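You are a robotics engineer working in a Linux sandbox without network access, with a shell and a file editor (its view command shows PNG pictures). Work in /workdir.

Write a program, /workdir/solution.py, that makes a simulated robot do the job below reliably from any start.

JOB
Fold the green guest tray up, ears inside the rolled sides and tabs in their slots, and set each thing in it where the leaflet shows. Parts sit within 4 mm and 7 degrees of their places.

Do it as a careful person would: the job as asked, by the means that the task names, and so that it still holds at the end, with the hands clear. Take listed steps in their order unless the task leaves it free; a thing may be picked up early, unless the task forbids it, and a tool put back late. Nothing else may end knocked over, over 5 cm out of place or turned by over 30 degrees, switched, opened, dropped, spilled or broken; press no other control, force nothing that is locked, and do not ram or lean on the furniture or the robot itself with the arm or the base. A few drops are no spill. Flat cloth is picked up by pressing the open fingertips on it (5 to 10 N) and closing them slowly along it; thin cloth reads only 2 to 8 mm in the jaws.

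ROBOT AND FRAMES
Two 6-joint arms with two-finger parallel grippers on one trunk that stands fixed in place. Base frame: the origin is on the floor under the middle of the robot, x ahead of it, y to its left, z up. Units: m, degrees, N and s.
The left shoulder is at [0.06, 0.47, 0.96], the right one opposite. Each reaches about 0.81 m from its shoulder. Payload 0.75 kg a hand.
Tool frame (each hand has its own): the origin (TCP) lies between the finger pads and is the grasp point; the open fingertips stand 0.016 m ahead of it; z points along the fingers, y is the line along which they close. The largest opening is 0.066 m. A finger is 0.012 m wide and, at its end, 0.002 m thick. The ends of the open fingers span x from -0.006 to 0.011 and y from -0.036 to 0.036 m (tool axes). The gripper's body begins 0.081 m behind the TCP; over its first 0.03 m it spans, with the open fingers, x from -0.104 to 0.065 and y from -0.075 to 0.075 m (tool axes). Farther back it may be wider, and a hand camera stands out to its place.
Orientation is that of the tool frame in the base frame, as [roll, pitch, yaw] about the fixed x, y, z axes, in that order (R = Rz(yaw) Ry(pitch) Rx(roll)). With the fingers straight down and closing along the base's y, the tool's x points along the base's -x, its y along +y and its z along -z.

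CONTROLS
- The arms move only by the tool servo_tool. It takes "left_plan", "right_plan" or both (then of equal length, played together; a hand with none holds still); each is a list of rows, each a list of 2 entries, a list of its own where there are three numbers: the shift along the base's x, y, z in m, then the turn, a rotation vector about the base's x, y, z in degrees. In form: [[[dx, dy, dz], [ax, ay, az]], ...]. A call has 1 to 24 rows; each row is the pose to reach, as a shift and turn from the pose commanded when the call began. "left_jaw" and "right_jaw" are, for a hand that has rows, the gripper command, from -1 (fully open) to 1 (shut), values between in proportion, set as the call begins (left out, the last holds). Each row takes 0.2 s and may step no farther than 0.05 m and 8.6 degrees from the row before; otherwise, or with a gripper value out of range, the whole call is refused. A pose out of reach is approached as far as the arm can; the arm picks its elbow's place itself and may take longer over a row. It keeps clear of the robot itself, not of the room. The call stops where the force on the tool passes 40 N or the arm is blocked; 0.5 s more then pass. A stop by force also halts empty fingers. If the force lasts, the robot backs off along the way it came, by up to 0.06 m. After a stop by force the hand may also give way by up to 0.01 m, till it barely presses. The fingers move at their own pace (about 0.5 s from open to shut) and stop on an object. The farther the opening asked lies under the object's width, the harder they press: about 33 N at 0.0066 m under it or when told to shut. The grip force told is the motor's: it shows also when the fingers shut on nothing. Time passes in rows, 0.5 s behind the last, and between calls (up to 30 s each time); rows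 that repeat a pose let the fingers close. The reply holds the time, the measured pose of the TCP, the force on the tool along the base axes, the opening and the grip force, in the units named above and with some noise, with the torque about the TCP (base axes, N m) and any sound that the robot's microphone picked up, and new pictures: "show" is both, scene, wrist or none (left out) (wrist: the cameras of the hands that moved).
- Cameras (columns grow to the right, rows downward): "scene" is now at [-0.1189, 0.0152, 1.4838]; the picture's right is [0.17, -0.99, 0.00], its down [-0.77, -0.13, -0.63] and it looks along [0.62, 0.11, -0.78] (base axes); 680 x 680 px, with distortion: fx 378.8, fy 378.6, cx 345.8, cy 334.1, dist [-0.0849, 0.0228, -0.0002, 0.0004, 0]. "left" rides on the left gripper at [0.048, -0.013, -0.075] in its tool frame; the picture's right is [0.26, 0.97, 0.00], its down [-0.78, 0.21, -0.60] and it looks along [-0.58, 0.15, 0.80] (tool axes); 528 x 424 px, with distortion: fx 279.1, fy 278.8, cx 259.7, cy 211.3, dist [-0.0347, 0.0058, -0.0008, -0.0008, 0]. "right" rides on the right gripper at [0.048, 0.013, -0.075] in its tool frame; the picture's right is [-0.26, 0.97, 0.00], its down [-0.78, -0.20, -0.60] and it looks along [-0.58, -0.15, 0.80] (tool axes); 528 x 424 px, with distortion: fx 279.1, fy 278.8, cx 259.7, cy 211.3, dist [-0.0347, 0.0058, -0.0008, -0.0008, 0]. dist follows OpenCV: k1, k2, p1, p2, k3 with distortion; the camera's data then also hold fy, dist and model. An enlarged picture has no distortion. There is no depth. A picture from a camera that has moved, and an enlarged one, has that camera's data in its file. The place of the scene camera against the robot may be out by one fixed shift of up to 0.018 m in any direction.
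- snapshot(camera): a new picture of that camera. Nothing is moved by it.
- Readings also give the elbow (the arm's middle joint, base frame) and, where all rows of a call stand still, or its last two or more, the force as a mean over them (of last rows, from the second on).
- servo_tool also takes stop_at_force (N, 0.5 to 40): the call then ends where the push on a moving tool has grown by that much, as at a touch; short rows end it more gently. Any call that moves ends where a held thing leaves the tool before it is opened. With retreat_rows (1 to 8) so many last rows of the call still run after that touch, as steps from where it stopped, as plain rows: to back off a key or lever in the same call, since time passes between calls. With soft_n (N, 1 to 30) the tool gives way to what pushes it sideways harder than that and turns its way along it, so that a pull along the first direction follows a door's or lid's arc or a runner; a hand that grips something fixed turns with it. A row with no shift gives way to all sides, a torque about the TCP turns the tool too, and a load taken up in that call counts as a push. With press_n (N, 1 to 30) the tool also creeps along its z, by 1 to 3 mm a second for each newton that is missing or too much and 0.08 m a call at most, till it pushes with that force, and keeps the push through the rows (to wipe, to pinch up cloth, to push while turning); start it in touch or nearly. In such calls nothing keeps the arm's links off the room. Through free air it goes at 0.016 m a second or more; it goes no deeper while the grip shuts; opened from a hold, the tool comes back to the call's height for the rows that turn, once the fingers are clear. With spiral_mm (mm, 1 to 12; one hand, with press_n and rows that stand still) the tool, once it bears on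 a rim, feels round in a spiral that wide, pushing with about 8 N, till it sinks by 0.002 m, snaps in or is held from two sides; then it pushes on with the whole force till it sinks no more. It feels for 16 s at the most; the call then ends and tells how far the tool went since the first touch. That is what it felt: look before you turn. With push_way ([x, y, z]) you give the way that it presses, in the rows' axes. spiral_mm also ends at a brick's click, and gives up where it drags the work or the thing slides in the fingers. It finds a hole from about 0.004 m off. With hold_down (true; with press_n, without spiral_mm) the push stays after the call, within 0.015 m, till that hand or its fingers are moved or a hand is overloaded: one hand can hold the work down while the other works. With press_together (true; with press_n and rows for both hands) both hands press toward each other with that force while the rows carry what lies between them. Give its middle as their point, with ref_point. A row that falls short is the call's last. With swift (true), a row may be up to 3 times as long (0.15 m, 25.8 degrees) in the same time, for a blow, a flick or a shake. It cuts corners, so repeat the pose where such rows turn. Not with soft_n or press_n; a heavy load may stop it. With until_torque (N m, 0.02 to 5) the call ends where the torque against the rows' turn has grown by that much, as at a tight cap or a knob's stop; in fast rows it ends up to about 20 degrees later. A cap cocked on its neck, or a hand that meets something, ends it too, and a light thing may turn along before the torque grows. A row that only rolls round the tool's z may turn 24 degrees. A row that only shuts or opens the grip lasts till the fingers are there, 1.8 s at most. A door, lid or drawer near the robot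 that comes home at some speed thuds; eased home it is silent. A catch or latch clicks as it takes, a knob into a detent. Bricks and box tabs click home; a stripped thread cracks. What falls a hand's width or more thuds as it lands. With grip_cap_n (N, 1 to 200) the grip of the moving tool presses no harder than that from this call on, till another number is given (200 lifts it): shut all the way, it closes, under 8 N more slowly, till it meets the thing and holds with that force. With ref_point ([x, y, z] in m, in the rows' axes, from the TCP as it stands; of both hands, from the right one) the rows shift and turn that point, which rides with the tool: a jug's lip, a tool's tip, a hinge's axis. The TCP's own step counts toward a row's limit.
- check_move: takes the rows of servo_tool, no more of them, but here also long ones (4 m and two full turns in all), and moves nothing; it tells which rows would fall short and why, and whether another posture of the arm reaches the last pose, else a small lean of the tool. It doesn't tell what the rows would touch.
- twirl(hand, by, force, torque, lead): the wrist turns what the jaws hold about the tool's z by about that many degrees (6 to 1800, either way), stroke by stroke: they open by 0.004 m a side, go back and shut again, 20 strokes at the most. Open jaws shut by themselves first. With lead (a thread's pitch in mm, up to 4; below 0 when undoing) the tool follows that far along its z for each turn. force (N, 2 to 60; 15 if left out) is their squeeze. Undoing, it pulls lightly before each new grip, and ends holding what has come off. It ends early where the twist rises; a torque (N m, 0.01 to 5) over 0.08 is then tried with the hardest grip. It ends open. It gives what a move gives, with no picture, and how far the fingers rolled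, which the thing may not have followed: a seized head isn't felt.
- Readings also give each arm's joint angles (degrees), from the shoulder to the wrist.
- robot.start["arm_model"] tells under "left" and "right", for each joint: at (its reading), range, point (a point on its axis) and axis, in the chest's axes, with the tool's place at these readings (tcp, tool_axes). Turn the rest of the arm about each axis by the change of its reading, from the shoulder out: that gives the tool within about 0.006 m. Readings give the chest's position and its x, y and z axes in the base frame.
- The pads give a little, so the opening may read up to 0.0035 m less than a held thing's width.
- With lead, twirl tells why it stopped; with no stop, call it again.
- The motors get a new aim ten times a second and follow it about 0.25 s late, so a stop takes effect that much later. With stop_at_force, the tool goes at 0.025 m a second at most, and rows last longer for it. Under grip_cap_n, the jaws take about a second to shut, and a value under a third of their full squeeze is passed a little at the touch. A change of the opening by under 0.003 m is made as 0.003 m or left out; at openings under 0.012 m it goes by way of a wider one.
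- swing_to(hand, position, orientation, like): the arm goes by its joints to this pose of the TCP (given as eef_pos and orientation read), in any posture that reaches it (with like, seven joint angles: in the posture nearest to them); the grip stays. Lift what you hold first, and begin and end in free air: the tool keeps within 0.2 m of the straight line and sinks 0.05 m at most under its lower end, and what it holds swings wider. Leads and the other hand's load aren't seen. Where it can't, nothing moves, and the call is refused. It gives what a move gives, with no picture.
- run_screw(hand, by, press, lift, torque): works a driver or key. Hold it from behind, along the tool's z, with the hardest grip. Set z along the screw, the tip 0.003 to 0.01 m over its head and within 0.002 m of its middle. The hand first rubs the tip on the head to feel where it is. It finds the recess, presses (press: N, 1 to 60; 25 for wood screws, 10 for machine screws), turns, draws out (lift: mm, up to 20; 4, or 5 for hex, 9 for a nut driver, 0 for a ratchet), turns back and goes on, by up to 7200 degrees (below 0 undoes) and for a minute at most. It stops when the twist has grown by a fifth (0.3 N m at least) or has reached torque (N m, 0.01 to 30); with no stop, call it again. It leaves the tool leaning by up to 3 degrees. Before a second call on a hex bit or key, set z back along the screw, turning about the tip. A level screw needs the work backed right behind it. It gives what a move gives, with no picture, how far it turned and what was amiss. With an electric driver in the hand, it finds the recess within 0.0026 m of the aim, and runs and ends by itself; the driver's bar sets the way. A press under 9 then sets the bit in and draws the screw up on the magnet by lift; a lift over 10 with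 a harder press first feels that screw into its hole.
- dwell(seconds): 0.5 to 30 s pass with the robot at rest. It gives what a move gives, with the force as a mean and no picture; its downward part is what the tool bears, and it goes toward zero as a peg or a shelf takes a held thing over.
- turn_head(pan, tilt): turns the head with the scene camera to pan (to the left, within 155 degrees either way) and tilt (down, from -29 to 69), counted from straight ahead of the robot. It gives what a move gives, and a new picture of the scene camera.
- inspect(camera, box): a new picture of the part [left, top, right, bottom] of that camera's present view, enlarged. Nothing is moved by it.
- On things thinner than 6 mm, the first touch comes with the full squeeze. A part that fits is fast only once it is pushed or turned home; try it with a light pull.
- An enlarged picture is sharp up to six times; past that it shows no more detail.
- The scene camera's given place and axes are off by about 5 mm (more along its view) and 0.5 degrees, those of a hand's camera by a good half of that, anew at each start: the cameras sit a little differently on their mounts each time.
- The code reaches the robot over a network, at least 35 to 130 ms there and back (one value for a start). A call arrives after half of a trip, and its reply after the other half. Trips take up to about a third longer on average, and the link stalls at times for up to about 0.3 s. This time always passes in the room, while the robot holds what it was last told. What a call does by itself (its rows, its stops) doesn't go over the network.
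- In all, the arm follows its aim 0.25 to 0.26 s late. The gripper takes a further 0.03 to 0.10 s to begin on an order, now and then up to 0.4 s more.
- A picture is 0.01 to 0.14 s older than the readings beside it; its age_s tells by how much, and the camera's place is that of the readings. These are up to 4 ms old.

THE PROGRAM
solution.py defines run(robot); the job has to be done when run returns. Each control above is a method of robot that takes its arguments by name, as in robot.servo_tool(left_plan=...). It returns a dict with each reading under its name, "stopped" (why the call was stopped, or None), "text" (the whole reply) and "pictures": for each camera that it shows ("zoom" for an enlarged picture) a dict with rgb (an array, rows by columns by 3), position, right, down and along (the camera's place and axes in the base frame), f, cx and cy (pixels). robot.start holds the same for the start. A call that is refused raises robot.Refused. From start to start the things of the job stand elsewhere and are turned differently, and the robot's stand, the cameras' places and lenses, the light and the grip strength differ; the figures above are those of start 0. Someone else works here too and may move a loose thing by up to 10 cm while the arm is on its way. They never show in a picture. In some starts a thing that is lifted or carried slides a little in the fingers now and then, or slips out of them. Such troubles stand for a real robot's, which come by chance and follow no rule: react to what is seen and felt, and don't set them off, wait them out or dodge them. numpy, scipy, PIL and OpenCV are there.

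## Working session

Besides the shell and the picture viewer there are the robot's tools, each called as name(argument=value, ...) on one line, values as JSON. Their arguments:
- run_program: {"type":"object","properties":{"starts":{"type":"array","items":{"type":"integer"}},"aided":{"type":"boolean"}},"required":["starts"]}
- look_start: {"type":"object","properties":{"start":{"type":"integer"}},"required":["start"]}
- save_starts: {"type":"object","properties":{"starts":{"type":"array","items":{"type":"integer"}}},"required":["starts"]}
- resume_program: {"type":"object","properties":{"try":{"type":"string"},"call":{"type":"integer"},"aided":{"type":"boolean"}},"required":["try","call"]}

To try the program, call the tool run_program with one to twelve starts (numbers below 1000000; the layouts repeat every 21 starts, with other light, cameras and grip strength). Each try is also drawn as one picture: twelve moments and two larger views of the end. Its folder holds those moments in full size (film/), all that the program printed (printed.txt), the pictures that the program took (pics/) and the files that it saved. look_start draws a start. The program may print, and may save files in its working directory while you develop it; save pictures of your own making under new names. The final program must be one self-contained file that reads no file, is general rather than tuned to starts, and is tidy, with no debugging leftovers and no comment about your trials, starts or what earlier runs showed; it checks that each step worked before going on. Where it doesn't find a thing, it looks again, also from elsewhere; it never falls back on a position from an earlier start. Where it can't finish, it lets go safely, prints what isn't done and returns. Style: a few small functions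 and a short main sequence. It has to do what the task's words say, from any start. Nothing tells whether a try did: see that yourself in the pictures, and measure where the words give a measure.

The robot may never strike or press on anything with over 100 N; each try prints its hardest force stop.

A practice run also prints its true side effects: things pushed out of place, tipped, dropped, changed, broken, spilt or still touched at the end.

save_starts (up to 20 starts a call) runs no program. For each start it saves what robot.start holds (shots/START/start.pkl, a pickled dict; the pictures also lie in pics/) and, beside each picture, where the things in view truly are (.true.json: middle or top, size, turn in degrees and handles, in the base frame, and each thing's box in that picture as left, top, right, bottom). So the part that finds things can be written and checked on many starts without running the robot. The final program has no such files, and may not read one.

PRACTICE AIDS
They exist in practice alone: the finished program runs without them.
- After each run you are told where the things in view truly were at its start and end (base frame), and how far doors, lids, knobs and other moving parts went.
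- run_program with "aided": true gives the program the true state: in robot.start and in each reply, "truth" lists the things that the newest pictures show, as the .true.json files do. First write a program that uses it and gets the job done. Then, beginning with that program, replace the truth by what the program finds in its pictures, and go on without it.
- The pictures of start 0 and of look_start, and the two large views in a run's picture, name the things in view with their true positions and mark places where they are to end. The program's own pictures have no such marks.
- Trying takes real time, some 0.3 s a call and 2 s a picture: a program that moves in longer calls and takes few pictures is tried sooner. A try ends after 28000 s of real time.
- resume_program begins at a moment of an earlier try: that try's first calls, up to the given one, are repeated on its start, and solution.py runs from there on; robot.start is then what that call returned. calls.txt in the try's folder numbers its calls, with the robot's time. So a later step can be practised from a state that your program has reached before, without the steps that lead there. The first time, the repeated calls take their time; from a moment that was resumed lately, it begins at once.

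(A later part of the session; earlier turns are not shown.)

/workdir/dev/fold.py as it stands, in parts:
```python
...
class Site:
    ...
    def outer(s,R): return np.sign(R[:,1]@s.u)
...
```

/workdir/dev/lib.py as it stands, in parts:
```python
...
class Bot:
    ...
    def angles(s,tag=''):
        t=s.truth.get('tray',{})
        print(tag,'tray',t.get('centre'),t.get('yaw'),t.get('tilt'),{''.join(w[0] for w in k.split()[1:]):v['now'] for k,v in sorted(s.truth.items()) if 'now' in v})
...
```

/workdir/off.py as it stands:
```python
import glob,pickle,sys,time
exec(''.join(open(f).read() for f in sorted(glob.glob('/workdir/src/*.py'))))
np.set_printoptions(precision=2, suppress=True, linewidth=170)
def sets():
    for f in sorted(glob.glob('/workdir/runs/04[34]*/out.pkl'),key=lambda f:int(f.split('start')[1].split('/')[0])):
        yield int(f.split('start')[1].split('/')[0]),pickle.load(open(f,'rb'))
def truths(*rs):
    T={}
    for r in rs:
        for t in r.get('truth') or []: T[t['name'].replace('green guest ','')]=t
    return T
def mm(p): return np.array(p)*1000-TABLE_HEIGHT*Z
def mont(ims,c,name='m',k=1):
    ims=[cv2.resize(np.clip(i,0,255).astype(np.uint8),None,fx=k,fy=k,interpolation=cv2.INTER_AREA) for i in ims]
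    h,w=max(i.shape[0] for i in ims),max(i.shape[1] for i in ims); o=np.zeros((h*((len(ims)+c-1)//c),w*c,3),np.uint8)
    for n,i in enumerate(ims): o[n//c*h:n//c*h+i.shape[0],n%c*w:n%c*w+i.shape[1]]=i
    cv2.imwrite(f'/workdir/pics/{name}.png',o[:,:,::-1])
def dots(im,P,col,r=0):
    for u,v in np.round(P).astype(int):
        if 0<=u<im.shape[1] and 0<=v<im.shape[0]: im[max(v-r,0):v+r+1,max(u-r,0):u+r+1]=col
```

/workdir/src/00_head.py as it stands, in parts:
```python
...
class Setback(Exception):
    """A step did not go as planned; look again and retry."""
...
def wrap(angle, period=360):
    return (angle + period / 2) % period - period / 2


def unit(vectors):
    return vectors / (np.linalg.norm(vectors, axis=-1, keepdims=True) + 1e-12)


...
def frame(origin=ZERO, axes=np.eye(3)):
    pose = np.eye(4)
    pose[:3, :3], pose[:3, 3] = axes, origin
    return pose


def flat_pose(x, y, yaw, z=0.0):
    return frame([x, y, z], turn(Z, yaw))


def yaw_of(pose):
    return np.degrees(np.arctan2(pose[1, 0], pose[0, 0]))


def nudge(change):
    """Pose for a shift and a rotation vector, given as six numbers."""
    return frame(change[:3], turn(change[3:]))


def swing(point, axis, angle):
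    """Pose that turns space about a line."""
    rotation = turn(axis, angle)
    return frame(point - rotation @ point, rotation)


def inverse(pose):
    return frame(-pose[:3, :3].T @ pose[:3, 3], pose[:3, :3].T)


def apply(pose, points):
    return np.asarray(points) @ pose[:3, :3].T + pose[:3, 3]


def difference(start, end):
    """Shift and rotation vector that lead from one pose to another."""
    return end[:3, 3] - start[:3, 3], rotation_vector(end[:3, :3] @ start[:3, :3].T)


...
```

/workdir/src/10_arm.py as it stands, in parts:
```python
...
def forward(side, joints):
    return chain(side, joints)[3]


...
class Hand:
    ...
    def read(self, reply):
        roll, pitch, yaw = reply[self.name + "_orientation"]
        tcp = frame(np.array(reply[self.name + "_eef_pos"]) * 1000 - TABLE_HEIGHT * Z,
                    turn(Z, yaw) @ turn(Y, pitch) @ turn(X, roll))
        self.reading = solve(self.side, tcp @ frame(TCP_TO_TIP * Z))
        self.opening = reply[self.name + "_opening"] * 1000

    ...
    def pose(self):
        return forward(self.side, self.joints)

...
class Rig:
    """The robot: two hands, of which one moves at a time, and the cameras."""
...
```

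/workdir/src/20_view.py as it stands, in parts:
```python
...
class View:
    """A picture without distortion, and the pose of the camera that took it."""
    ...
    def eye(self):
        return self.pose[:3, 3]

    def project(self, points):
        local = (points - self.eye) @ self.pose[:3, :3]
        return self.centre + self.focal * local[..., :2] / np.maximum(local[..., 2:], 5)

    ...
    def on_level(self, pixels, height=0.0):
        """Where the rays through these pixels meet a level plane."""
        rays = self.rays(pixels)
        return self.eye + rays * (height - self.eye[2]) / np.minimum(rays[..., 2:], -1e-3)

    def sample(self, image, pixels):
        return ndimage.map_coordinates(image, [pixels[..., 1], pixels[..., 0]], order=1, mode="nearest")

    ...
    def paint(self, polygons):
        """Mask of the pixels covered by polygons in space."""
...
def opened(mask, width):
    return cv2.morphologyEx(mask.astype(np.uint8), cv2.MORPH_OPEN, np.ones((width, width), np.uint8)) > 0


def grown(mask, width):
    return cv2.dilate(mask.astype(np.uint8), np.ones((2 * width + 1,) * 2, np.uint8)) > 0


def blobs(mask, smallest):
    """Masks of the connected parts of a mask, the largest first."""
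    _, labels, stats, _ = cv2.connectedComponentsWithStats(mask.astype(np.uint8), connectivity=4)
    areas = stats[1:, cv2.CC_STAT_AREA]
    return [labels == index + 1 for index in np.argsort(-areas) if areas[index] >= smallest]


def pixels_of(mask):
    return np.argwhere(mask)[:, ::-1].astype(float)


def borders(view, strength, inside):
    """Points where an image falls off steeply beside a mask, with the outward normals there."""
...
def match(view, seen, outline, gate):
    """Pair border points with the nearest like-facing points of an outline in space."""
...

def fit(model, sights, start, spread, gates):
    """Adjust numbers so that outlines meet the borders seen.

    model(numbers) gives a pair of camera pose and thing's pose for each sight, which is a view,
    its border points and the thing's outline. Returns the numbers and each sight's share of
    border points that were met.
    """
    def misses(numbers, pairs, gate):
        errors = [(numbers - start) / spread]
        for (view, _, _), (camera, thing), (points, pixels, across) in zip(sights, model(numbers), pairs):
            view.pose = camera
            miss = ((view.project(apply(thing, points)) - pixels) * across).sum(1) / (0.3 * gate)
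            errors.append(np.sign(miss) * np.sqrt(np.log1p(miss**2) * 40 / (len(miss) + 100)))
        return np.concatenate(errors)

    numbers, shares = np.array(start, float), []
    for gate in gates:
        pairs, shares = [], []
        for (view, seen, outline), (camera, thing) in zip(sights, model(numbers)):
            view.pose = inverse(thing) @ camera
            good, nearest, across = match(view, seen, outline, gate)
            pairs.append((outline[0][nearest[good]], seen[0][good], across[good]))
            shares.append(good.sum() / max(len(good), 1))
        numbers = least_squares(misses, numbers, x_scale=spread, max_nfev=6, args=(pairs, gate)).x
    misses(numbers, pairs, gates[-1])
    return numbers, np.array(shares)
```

View /workdir/pics/m.png

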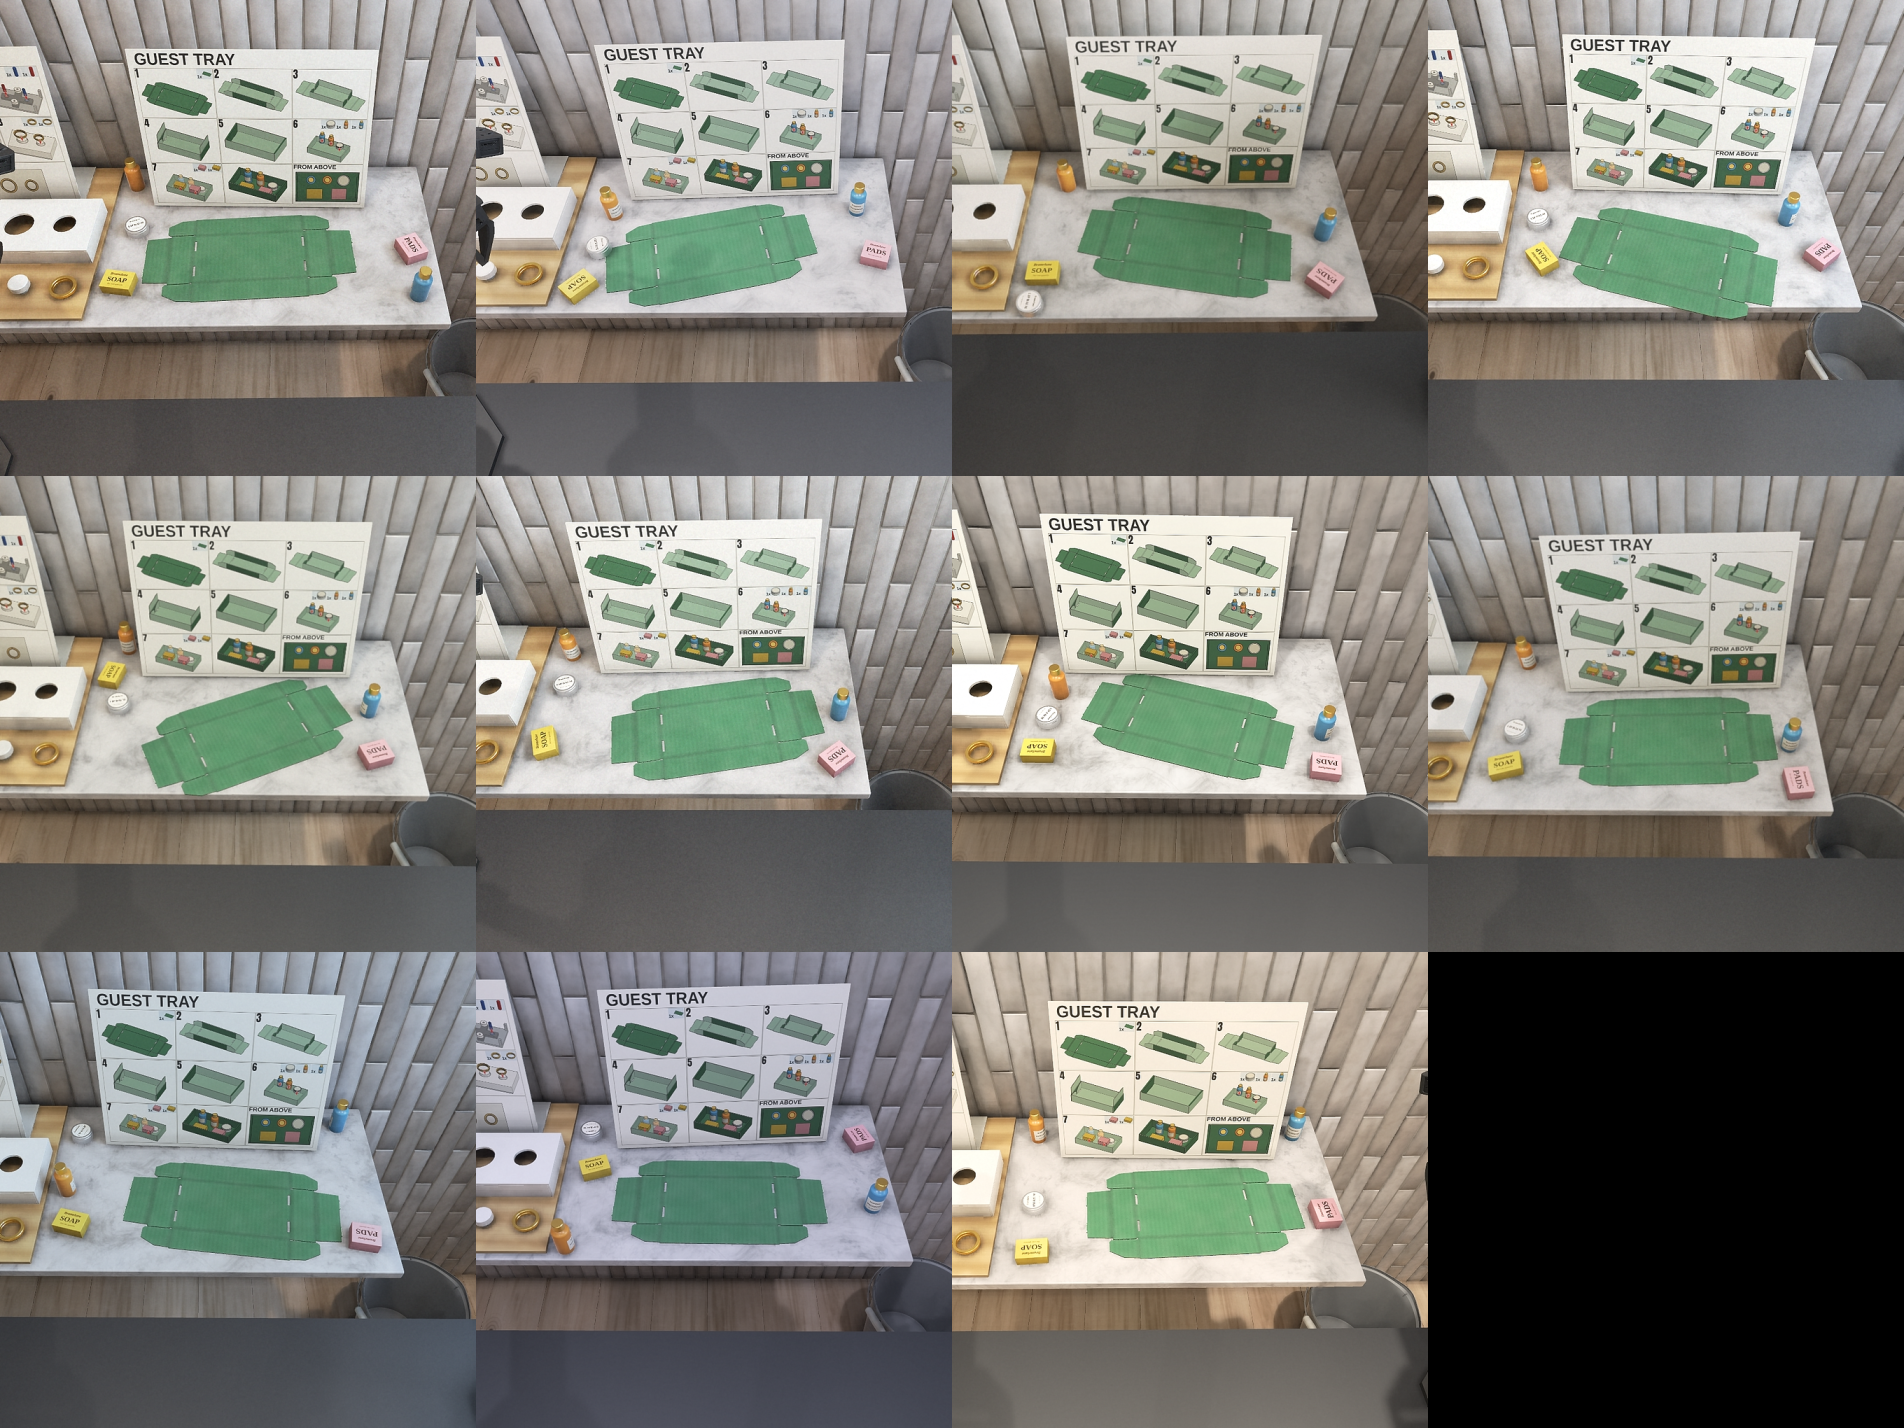

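```bash
cd /workdir && cat > src/30_tray.py <<'EOF'
# ---------------------------------------------------------------- the tray

CARD = 1.6
HALF_WIDTH, HALF_LENGTH, WALL = 56.0, 105.0, 41.5
EAR_CREASE, END_FLAP = 103.5, 88.0
FRONT, BACK, LEFT, RIGHT = -1, 1, 1, -1


@dataclass
class Panel:
    """A panel as it lies in the flat blank, and the crease that joins it to its parent."""
    parent: object
    pivot: tuple
    axis: np.ndarray
    corners: np.ndarray


def blank_panels():
    def flat(corners, face=1, side=1):
        return np.array([[x * face, y * side, CARD / 2] for x, y in corners])

    def strip(near, far, near_half, far_half, side):
        return flat([(-near_half, near), (near_half, near), (far_half, far), (-far_half, far)], side=side)

    panels = {"base": Panel(None, (0, 0), Z, strip(-105, 105, 56, 56, 1))}
    for face in (FRONT, BACK):
        corners = flat([(56, -103), (97.5, -103), (97.5, 103), (56, 103)], face)
        panels["wall", face] = Panel("base", (56 * face, 0), -face * Y, corners)
    for face, side in product((FRONT, BACK), (LEFT, RIGHT)):
        corners = flat([(57.5, 104), (95.7, 104), (93.7, 129), (80.5, 154), (61.5, 154)], face, side)
        panels["ear", face, side] = Panel(("wall", face), (0, EAR_CREASE * side), side * X, corners)
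    for side in (LEFT, RIGHT):
        panels["outer", side] = Panel("base", (0, 105 * side), side * X, strip(105, 147, 56, 56, side))
        panels["top", side] = Panel(("outer", side), (0, 147 * side), side * X, strip(147, 152, 55, 55, side))
        panels["inner", side] = Panel(("top", side), (0, 152 * side), side * X,
                                      strip(152, 191.5, 53, 50.3, side))
    return panels


PANELS = blank_panels()
SLOTS = [np.array([[x * face, y * side, CARD] for x, y in ((17.5, 98.5), (41, 98.5), (41, 102), (17.5, 102))])
         for face, side in product((FRONT, BACK), (LEFT, RIGHT))]


def rim(corners, spacing=3.0):
    """Points along a polygon's edges, with the edges' directions and the way out of the polygon."""
    points, tangents, outwards = [], [], []
    for start, end in zip(corners, np.roll(corners, -1, 0)):
        count = int(np.linalg.norm(end - start) / spacing) + 1
        tangent, away = unit(end - start), start - corners.mean(0)
        points.append(start + np.outer((np.arange(count) + 0.5) / count, end - start))
        tangents.append([tangent] * count)
        outwards.append([unit(away - tangent * (away @ tangent))] * count)
    return np.vstack(points), np.vstack(tangents), np.vstack(outwards)


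def joined(outlines):
    return tuple(np.vstack(part) for part in zip(*outlines))


RIMS = {name: rim(panel.corners) for name, panel in PANELS.items()}
SLOT_RIMS = joined((points, tangents, -outwards) for points, tangents, outwards in map(rim, SLOTS))


@dataclass
class Tray:
    """The tray's pose (x to the back, y to the left) and the angle of each crease."""
    pose: np.ndarray
    angles: dict = field(default_factory=lambda: dict.fromkeys(PANELS, 0.0))

    def placed(self, name):
        """Pose that takes a panel from the flat blank to its place in the tray's frame."""
        panel = PANELS[name]
        if panel.parent is None:
            return np.eye(4)
        return self.placed(panel.parent) @ swing(np.r_[panel.pivot, CARD / 2], panel.axis, self.angles[name])

    def polygons(self):
        return [apply(self.pose @ self.placed(name), panel.corners) for name, panel in PANELS.items()]

    def outline(self, view, names=tuple(PANELS)):
        """Edges of the panels' faces that are turned to the camera, in the tray's frame."""
        outlines = [SLOT_RIMS] if "base" in names else []
        for name in names:
            pose, (points, tangents, outwards) = self.placed(name), RIMS[name]
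            facing = np.sign(apply(inverse(self.pose @ pose), view.eye)[2] - CARD / 2)
            outlines.append((apply(pose, points + facing * CARD / 2 * Z),
                             tangents @ pose[:3, :3].T, outwards @ pose[:3, :3].T))
        return joined(outlines)


def green(view):
    red, grn, blue = cv2.split(cv2.GaussianBlur(view.rgb, (0, 0), 0.8))
    return (grn - red > 0.16 * grn + 3) & (grn > 1.05 * blue)


def gripper(view):
    """Mask of the dark parts of the robot."""
    smooth = cv2.GaussianBlur(view.rgb, (0, 0), 0.8)
    return opened((smooth.max(2) < 105) & (np.ptp(smooth, axis=2) < 0.3 * smooth.max(2) + 4) & ~green(view), 5)


def card_mask(view, tray, slack):
    """The green in a view that belongs to the tray and not to the leaflet."""
    expected = grown(view.paint(tray.polygons()), slack)
    mask = np.zeros_like(expected)
    for blob in blobs(green(view), 60):
        if expected[blob].mean() > 0.5:
            mask |= blob
    return mask


def card_sight(view, tray, slack):
    points, normals = borders(view, view.rgb[..., 1] - view.rgb[..., 0], card_mask(view, tray, slack))
    clear = view.sample(grown(gripper(view), 3).astype(np.float32), points) < 0.5
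    return view, (points[clear], normals[clear]), tray.outline(view)


def spread_on_table(view, mask):
    """Middle, direction of the short axis and area of a mask that is laid on the table."""
    points = view.on_level(pixels_of(mask))
    weights = ((points - view.eye) @ view.pose[:3, 2])**3 / (view.eye[2] * view.focal.prod())
    middle = np.average(points, 0, weights)
    short = np.linalg.eigh(np.cov(points[:, :2].T, aweights=weights))[1][:, 0]
    return middle, wrap(np.degrees(np.arctan2(short[1], short[0])), 180), weights.sum()


def roughly_place(view, tray):
    """Shift and turn the tray onto the largest green patch that lies on the table."""
    patches = [spread_on_table(view, blob) for blob in blobs(grown(opened(green(view), 3), 1), 800)[:12]]
    patches = [patch for patch in patches if patch[0][0] < 620 and patch[2] > 15000]
    if not patches:
        raise Setback("the tray is not in view")
    middle, direction, _ = max(patches, key=lambda patch: patch[2])
    tray.pose = flat_pose(*middle[:2], direction)
    for _ in range(2):
        drawn, drawn_direction, _ = spread_on_table(view, view.paint(tray.polygons()))
        x, y, _ = tray.pose[:3, 3] + middle - drawn
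        tray.pose = flat_pose(x, y, yaw_of(tray.pose) + wrap(direction - drawn_direction, 180))


EOF
cat > src/40_calib.py <<'EOF'
# ---------------------------------------------------------------- calibration

JOINT_SPREAD = [2, 1.5, 1.5, 4, 2.5, 2.5]
MOUNT_SPREAD = [3, 3, 3, 0.4, 0.4, 0.4]
SCENE_SPREAD = [10, 10, 10, 0.6, 0.6, 0.6]


def hand_camera(hand, reading, stated, offsets, mount_error):
    """True pose of a hand's camera, from the pose that the robot states for it."""
    mount = inverse(forward(hand.side, reading)) @ stated
    return forward(hand.side, reading + offsets) @ mount @ nudge(mount_error)


def calibrate(rig, tray, scene, shots):
    """Find the errors of the joints and cameras from pictures of the flat blank.

    shots holds a hand, its reading and its view for each picture.
    """
    def model(numbers):
        blank, errors = flat_pose(*numbers[:3]), dict(zip(rig.hands, numbers[9:].reshape(2, 2, 6)))
        cameras = [hand_camera(hand, reading, view.stated, *errors[hand]) for hand, reading, view in shots]
        return [(camera, blank) for camera in [scene.stated @ nudge(numbers[3:9])] + cameras]

    views = [scene] + [view for _, _, view in shots]
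    numbers = np.r_[tray.pose[:2, 3], yaw_of(tray.pose), np.zeros(30)]
    start, spread = numbers, np.r_[30, 30, 5, SCENE_SPREAD, (JOINT_SPREAD + MOUNT_SPREAD) * 2]
    for slack, gates in ((25, (60, 40, 28, 18, 12)), (6, (12, 7, 4, 2.5, 2))):
        sights = [card_sight(view, tray, slack) for view in views]
        numbers, shares = fit(model, sights, start, spread, gates, numbers)
        tray.pose = flat_pose(*numbers[:3])
    rig.scene_error = scene.pose @ inverse(scene.stated)
    for hand, (offsets, mount_error) in zip(rig.hands, numbers[9:].reshape(2, 2, 6)):
        hand.aim = hand.aim + offsets - hand.offsets
        hand.offsets, hand.mount_error = offsets, mount_error
    return shares


EOF
python3 - <<'EOF'
s=open('/workdir/src/20_view.py').read()
s=s.replace("def fit(model, sights, start, spread, gates):","def fit(model, sights, prior, spread, gates, start=None):").replace("(numbers - start) / spread","(numbers - prior) / spread").replace("np.array(start, float), []","np.array(prior if start is None else start, float), []")
open('/workdir/src/20_view.py','w').write(s)
EOF
cat >> off.py <<'EOF'
class FakeRobot:
    def __init__(s,d): s.start=d['start']
def calib(d,idx=range(20)):
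    rig=Rig(FakeRobot(d)); H={h.name:h for h in rig.hands}; tray=Tray(np.eye(4))
    roughly_place(View(d['scene']['pictures']['scene']),tray); rough=tray.pose.copy()
    scene=View(d['zooms'][0]['pictures']['zoom']); shots=[(H[n],q,View(r['pictures'][n])) for n,q,r in [d['hand'][i] for i in idx]]
    shares=calibrate(rig,tray,scene,shots)
    return rig,tray,scene,shots,shares,rough
EOF
cat > t13.py <<'EOF'
exec(open('off.py').read())
res={}
for s,d in sets():
    t0=time.time(); T=truths(d['scene'],*d['zooms']); rig,tray,scene,shots,shares,rough=calib(d); c=mm(T['tray']['centre'])
    print(s,'rough',rough[:2,3]-c[:2],'fit',tray.pose[:2,3]-c[:2],round(wrap(yaw_of(tray.pose)-T['tray']['yaw']+90,180),1),'share',shares.min().round(2),shares.mean().round(2),'scene',np.r_[difference(scene.stated,scene.pose)],round(time.time()-t0,1))
    for h in rig.hands: print('    ',h.offsets,h.mount_error)
    res[s]=(rig.scene_error,[(h.offsets,h.mount_error) for h in rig.hands],tray.pose)
    if s==int(sys.argv[1]):
        ims=[]
        for v in [scene]+[x[2] for x in shots][:11]:
            im=v.rgb.copy(); _,(p,n),o=card_sight(v,tray,6); dots(im,v.project(apply(tray.pose,o[0])),(0,0,255)); dots(im,p,(255,0,0)); ims.append(im[:424,:528] if v is not scene else im[130:554,:528])
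        mont(ims,4,k=0.9)
pickle.dump(res,open('cal.pkl','wb'))
EOF
python3 t13.py 12
```

```text
0 rough [ -5.56 -16.25] fit [ 4.86 -7.02] -0.8 share 0.92 0.95 scene [ 5.36 12.91 -0.95  0.55 -0.27 -1.01] 19.2
     [-1.68  0.1  -0.25  1.79 -3.13  2.76] [-2.54 -0.17  3.11 -0.28  0.31  0.37]
     [-0.51  0.66 -0.86 -0.53  1.75 -0.02] [ 0.21  0.76 -0.6   0.04  0.03  0.03]
1 rough [ 5.28 15.6 ] fit [-9.53  3.26] 0.9 share 0.91 0.94 scene [-14.44  -8.1    7.36  -0.24   0.17  -0.05] 17.4
     [ 0.56 -0.12  0.36 -0.81  2.68 -0.83] [-0.35 -0.92 -2.49 -0.15  0.07  0.03]
     [ 1.23  0.44 -0.35 -2.07  0.98 -2.66] [ 0.37  1.15  2.54  0.18 -0.03 -0.11]
6 rough [18.22  8.12] fit [ 0.79 -1.67] -0.0 share 0.91 0.94 scene [-9.88 -5.83 -8.4   0.11 -0.03 -0.54] 18.5
     [-0.22  0.25 -0.43 -0.64 -0.61  3.42] [-0.6   2.34  0.01  0.1  -0.11  0.06]
     [-0.31  0.3  -0.12  0.22  0.3   1.03] [-1.21  0.08  3.57 -0.16 -0.18 -0.11]
7 rough [-13.51  -2.05] fit [-0.81 -2.51] -0.3 share 0.91 0.95 scene [11.08 -1.6  -6.49  0.31 -0.4  -0.23] 18.5
     [-0.56  0.28 -0.16  0.17 -1.04 -1.25] [-2.6   0.14 -3.02  0.2  -0.1  -0.07]
     [-0.61 -0.02  0.16  0.95  0.04  1.03] [ 0.63 -1.02 -2.38 -0.08  0.22  0.16]
10 rough [ -7.72 -18.1 ] fit [-7.49  0.61] -0.0 share 0.89 0.94 scene [-15.12  11.57   3.63   0.15  -0.65   0.58] 20.3
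     [ 0.2   0.12 -0.05 -0.53  2.16  1.92] [-1.85  1.98  1.13  0.05 -0.16 -0.01]
     [-0.63 -0.01  0.21  2.74  1.98  0.62] [ 0.07 -0.78 -5.33  0.13 -0.04  0.  ]
11 rough [5.97 0.93] fit [1.34 2.16] 0.2 share 0.9 0.95 scene [-2.79  1.52 -3.05 -0.11 -0.11  0.3 ] 20.3
     [-0.42  0.34 -0.31  2.28  0.26 -1.59] [-1.64 -0.32 -0.62 -0.23 -0.12 -0.11]
     [ 2.16  0.23 -0.32 -4.05 -2.12  0.47] [ 3.55  0.3   1.64 -0.08  0.04 -0.02]
12 rough [18.38  8.34] fit [-0.98 -2.84] -0.3 share 0.83 0.94 scene [-15.3    2.4   -3.63  -0.55  -0.06  -0.46] 20.9
     [-1.35 -0.06  0.17  2.48 -1.39 -1.88] [-2.18  2.41 -0.81 -0.    0.06 -0.  ]
     [-0.46  0.36 -0.45  0.5   1.44 -5.1 ] [-0.03  0.59  3.52  0.09  0.32  0.06]
13 rough [-24.72  -0.61] fit [-4.71  1.33] 0.3 share 0.87 0.94 scene [10.38 -4.94 -5.08  0.05 -0.75  0.76] 19.4
     [-0.81  0.39 -0.05  2.68  1.31 -1.42] [-1.06  4.31 -5.27  0.05  0.31  0.19]
     [ 2.87  0.76 -0.18 -6.45 -1.24  0.18] [ 0.92 -0.88 -2.68  0.04 -0.15 -0.19]
15 rough [-7.99 12.12] fit [3.27 1.86] -0.3 share 0.87 0.94 scene [ 15.15  -5.11 -12.07  -0.45  -0.33   0.18] 21.4
     [ 0.98 -0.23  0.57 -2.72 -1.63 -0.02] [ 1.88 -4.12  3.5  -0.14 -0.06 -0.04]
     [-0.99  0.05 -0.14  3.67 -1.48 -1.45] [ 1.21 -3.81  6.3  -0.44  0.06 -0.04]
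18 rough [11.27 -6.3 ] fit [ 4.97 -4.36] -0.5 share 0.92 0.95 scene [ 0.37  6.63 -7.15  0.15 -0.05 -0.5 ] 21.9
     [-0.07  0.29 -0.36 -1.7  -2.88 -3.3 ] [-0.47  1.18 -0.18 -0.27  0.07  0.01]
     [-1.71  0.13 -0.19  3.33  0.76  1.03] [ 0.56 -3.62  0.94 -0.26 -0.    0.03]
19 rough [-14.18  -7.77] fit [-0.28  2.96] -0.1 share 0.88 0.94 scene [ 13.96   2.2  -11.97   0.47  -0.55   0.11] 19.4
     [ 0.84  0.28 -0.19 -1.12  1.2   0.84] [ 0.57 -1.25  0.1   0.08  0.36  0.27]
     [-0.77  0.27 -0.46  3.6   0.19 -0.63] [-2.82  1.18  4.04 -0.25  0.04  0.08]
```

View /workdir/pics/m.png

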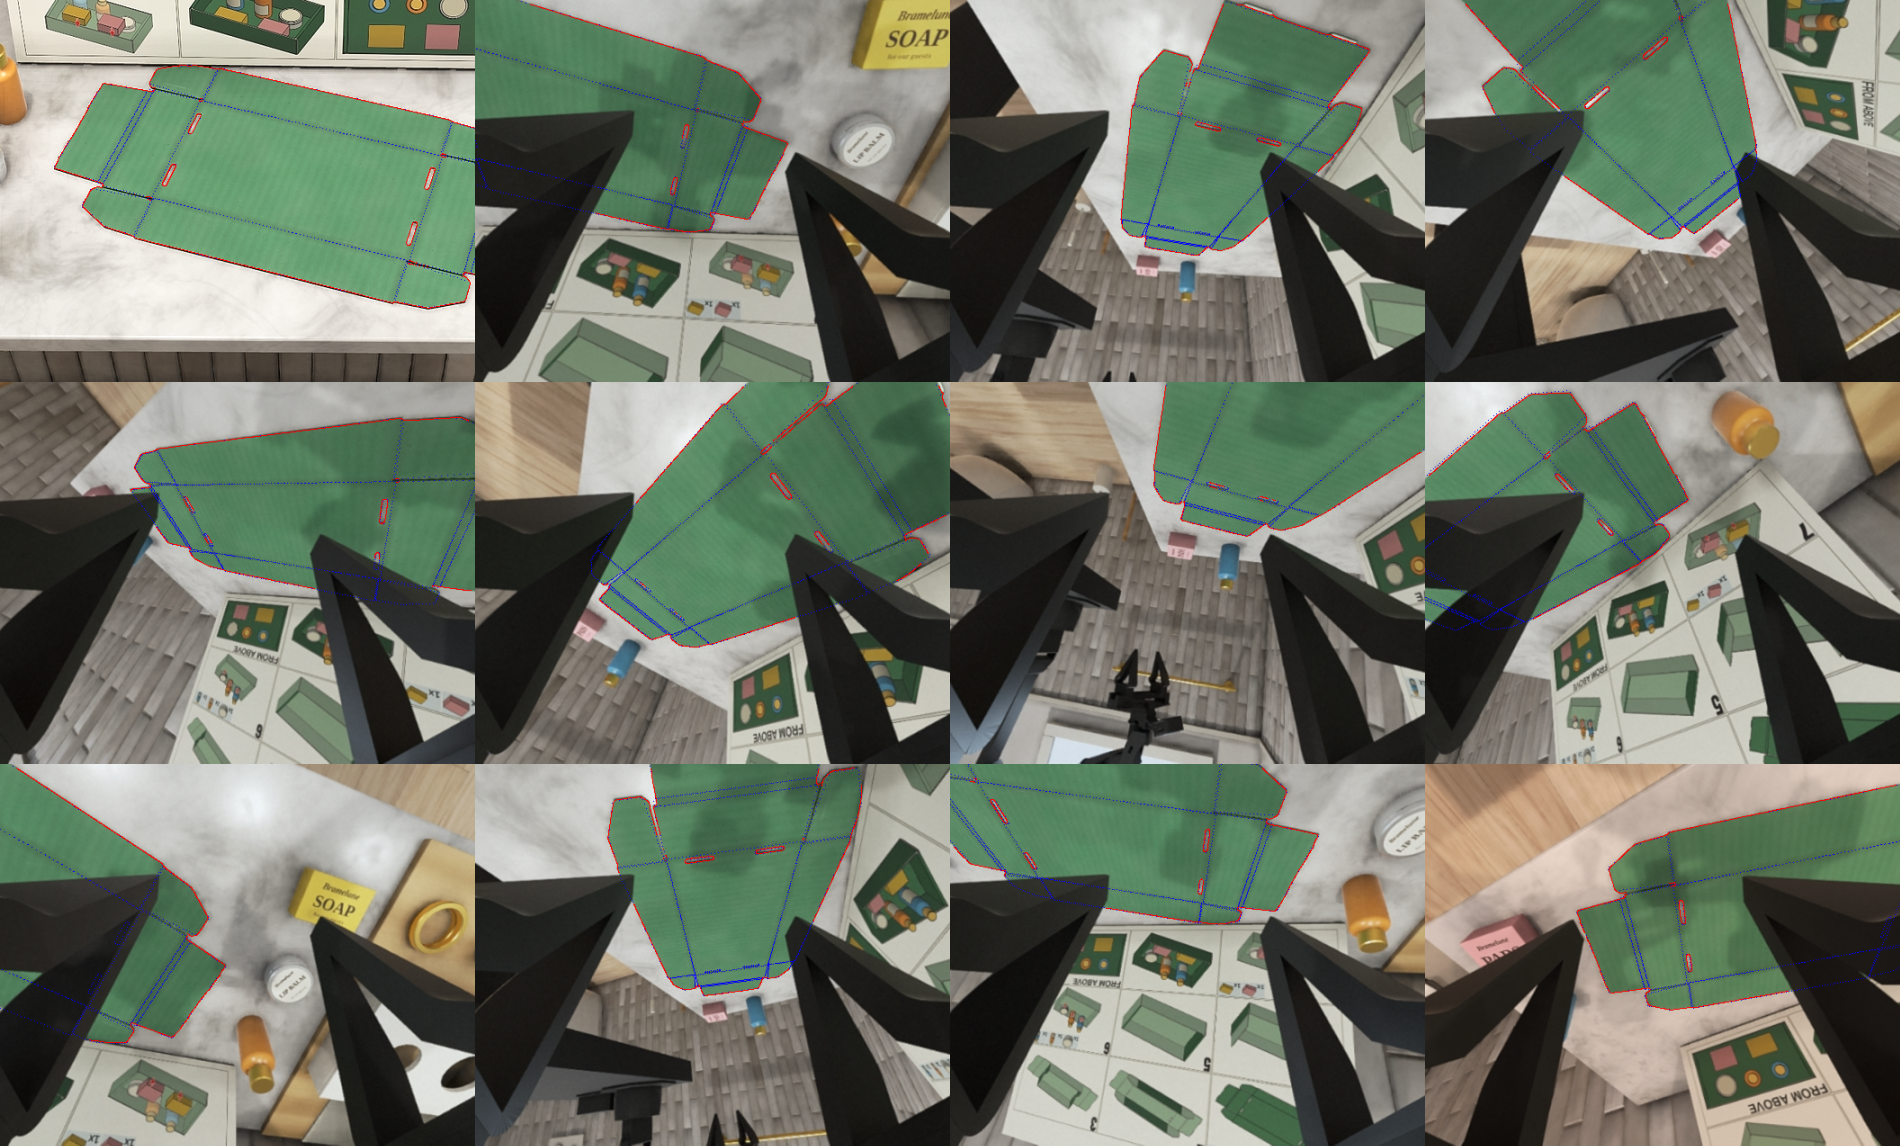

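```bash
cd /workdir && cat > t14.py <<'EOF'
exec(open('off.py').read())
cal=pickle.load(open('cal.pkl','rb')); out={}
for s,d in sets():
    T=truths(d['scene'],*d['zooms']); rig=Rig(FakeRobot(d)); H={h.name:h for h in rig.hands}; E,O,P=cal[s]; tray=Tray(P); L=[]
    for n,q,r in d['hand']:
        h=H[n]; v=View(r['pictures'][n]); cam=hand_camera(h,q,v.stated,*O[h.side<0]); v.pose=cam
        sg=card_sight(v,tray,6); x,sh=fit(lambda x:[(cam@nudge(x),P)],[sg],np.zeros(6),np.r_[[20]*3,[5]*3],(4,2,2))
        cam=cam@nudge(x); v.pose=inverse(P)@cam; good,near,ac=match(v,sg[1],sg[2],2); pts=sg[2][0][near[good]]; rel=v.pose.copy()
        def m(x): v.pose=rel@nudge(x); return ((v.project(pts)-sg[1][0][good])*ac[good]).sum(1)
        m0=m(np.zeros(6)); J=np.array([(m(e*0.01)-m0)/0.01 for e in np.eye(6)]).T
        L.append(dict(side=h.side,q=q,rel=rel,J=np.linalg.cholesky(J.T@J*40/(len(m0)+100)+1e-6*np.eye(6)).T,mount=inverse(forward(h.side,q))@v.stated,rms=m0.std(),n=len(m0),x=x,focal=v.focal,centre=v.centre))
    mx={n:np.percentile([View(r['pictures'][n]).rgb.max(2) for m_,q,r in d['hand'] if m_==n],85,axis=0) for n in H}
    out[s]=dict(L=L,T=T['tray'],mx=mx)
    print(s,np.mean([l['rms'] for l in L]).round(2),np.std([l['x'] for l in L],0))
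pickle.dump(out,open('rel.pkl','wb'))
mont([np.dstack([out[s]['mx'][n][60:260,100:440]]*3) for s in (0,1,15) for n in ('left','right')],2,k=2)
EOF
python3 t14.py
```

```text
0 0.38 [0.85 0.68 0.45 0.16 0.17 0.15]
1 0.38 [0.93 0.61 0.5  0.13 0.17 0.12]
6 0.38 [1.03 0.62 0.39 0.14 0.21 0.12]
7 0.35 [0.97 0.73 0.57 0.19 0.18 0.13]
10 0.37 [1.15 0.78 0.59 0.17 0.22 0.13]
11 0.38 [0.83 0.79 0.47 0.17 0.17 0.12]
12 0.4 [0.81 0.68 0.44 0.14 0.18 0.1 ]
13 0.37 [0.98 1.65 0.86 0.41 0.21 0.18]
15 0.38 [1.06 0.8  0.52 0.19 0.19 0.12]
18 0.35 [0.99 0.58 0.47 0.13 0.19 0.11]
19 0.37 [1.16 0.8  0.46 0.17 0.22 0.13]
```

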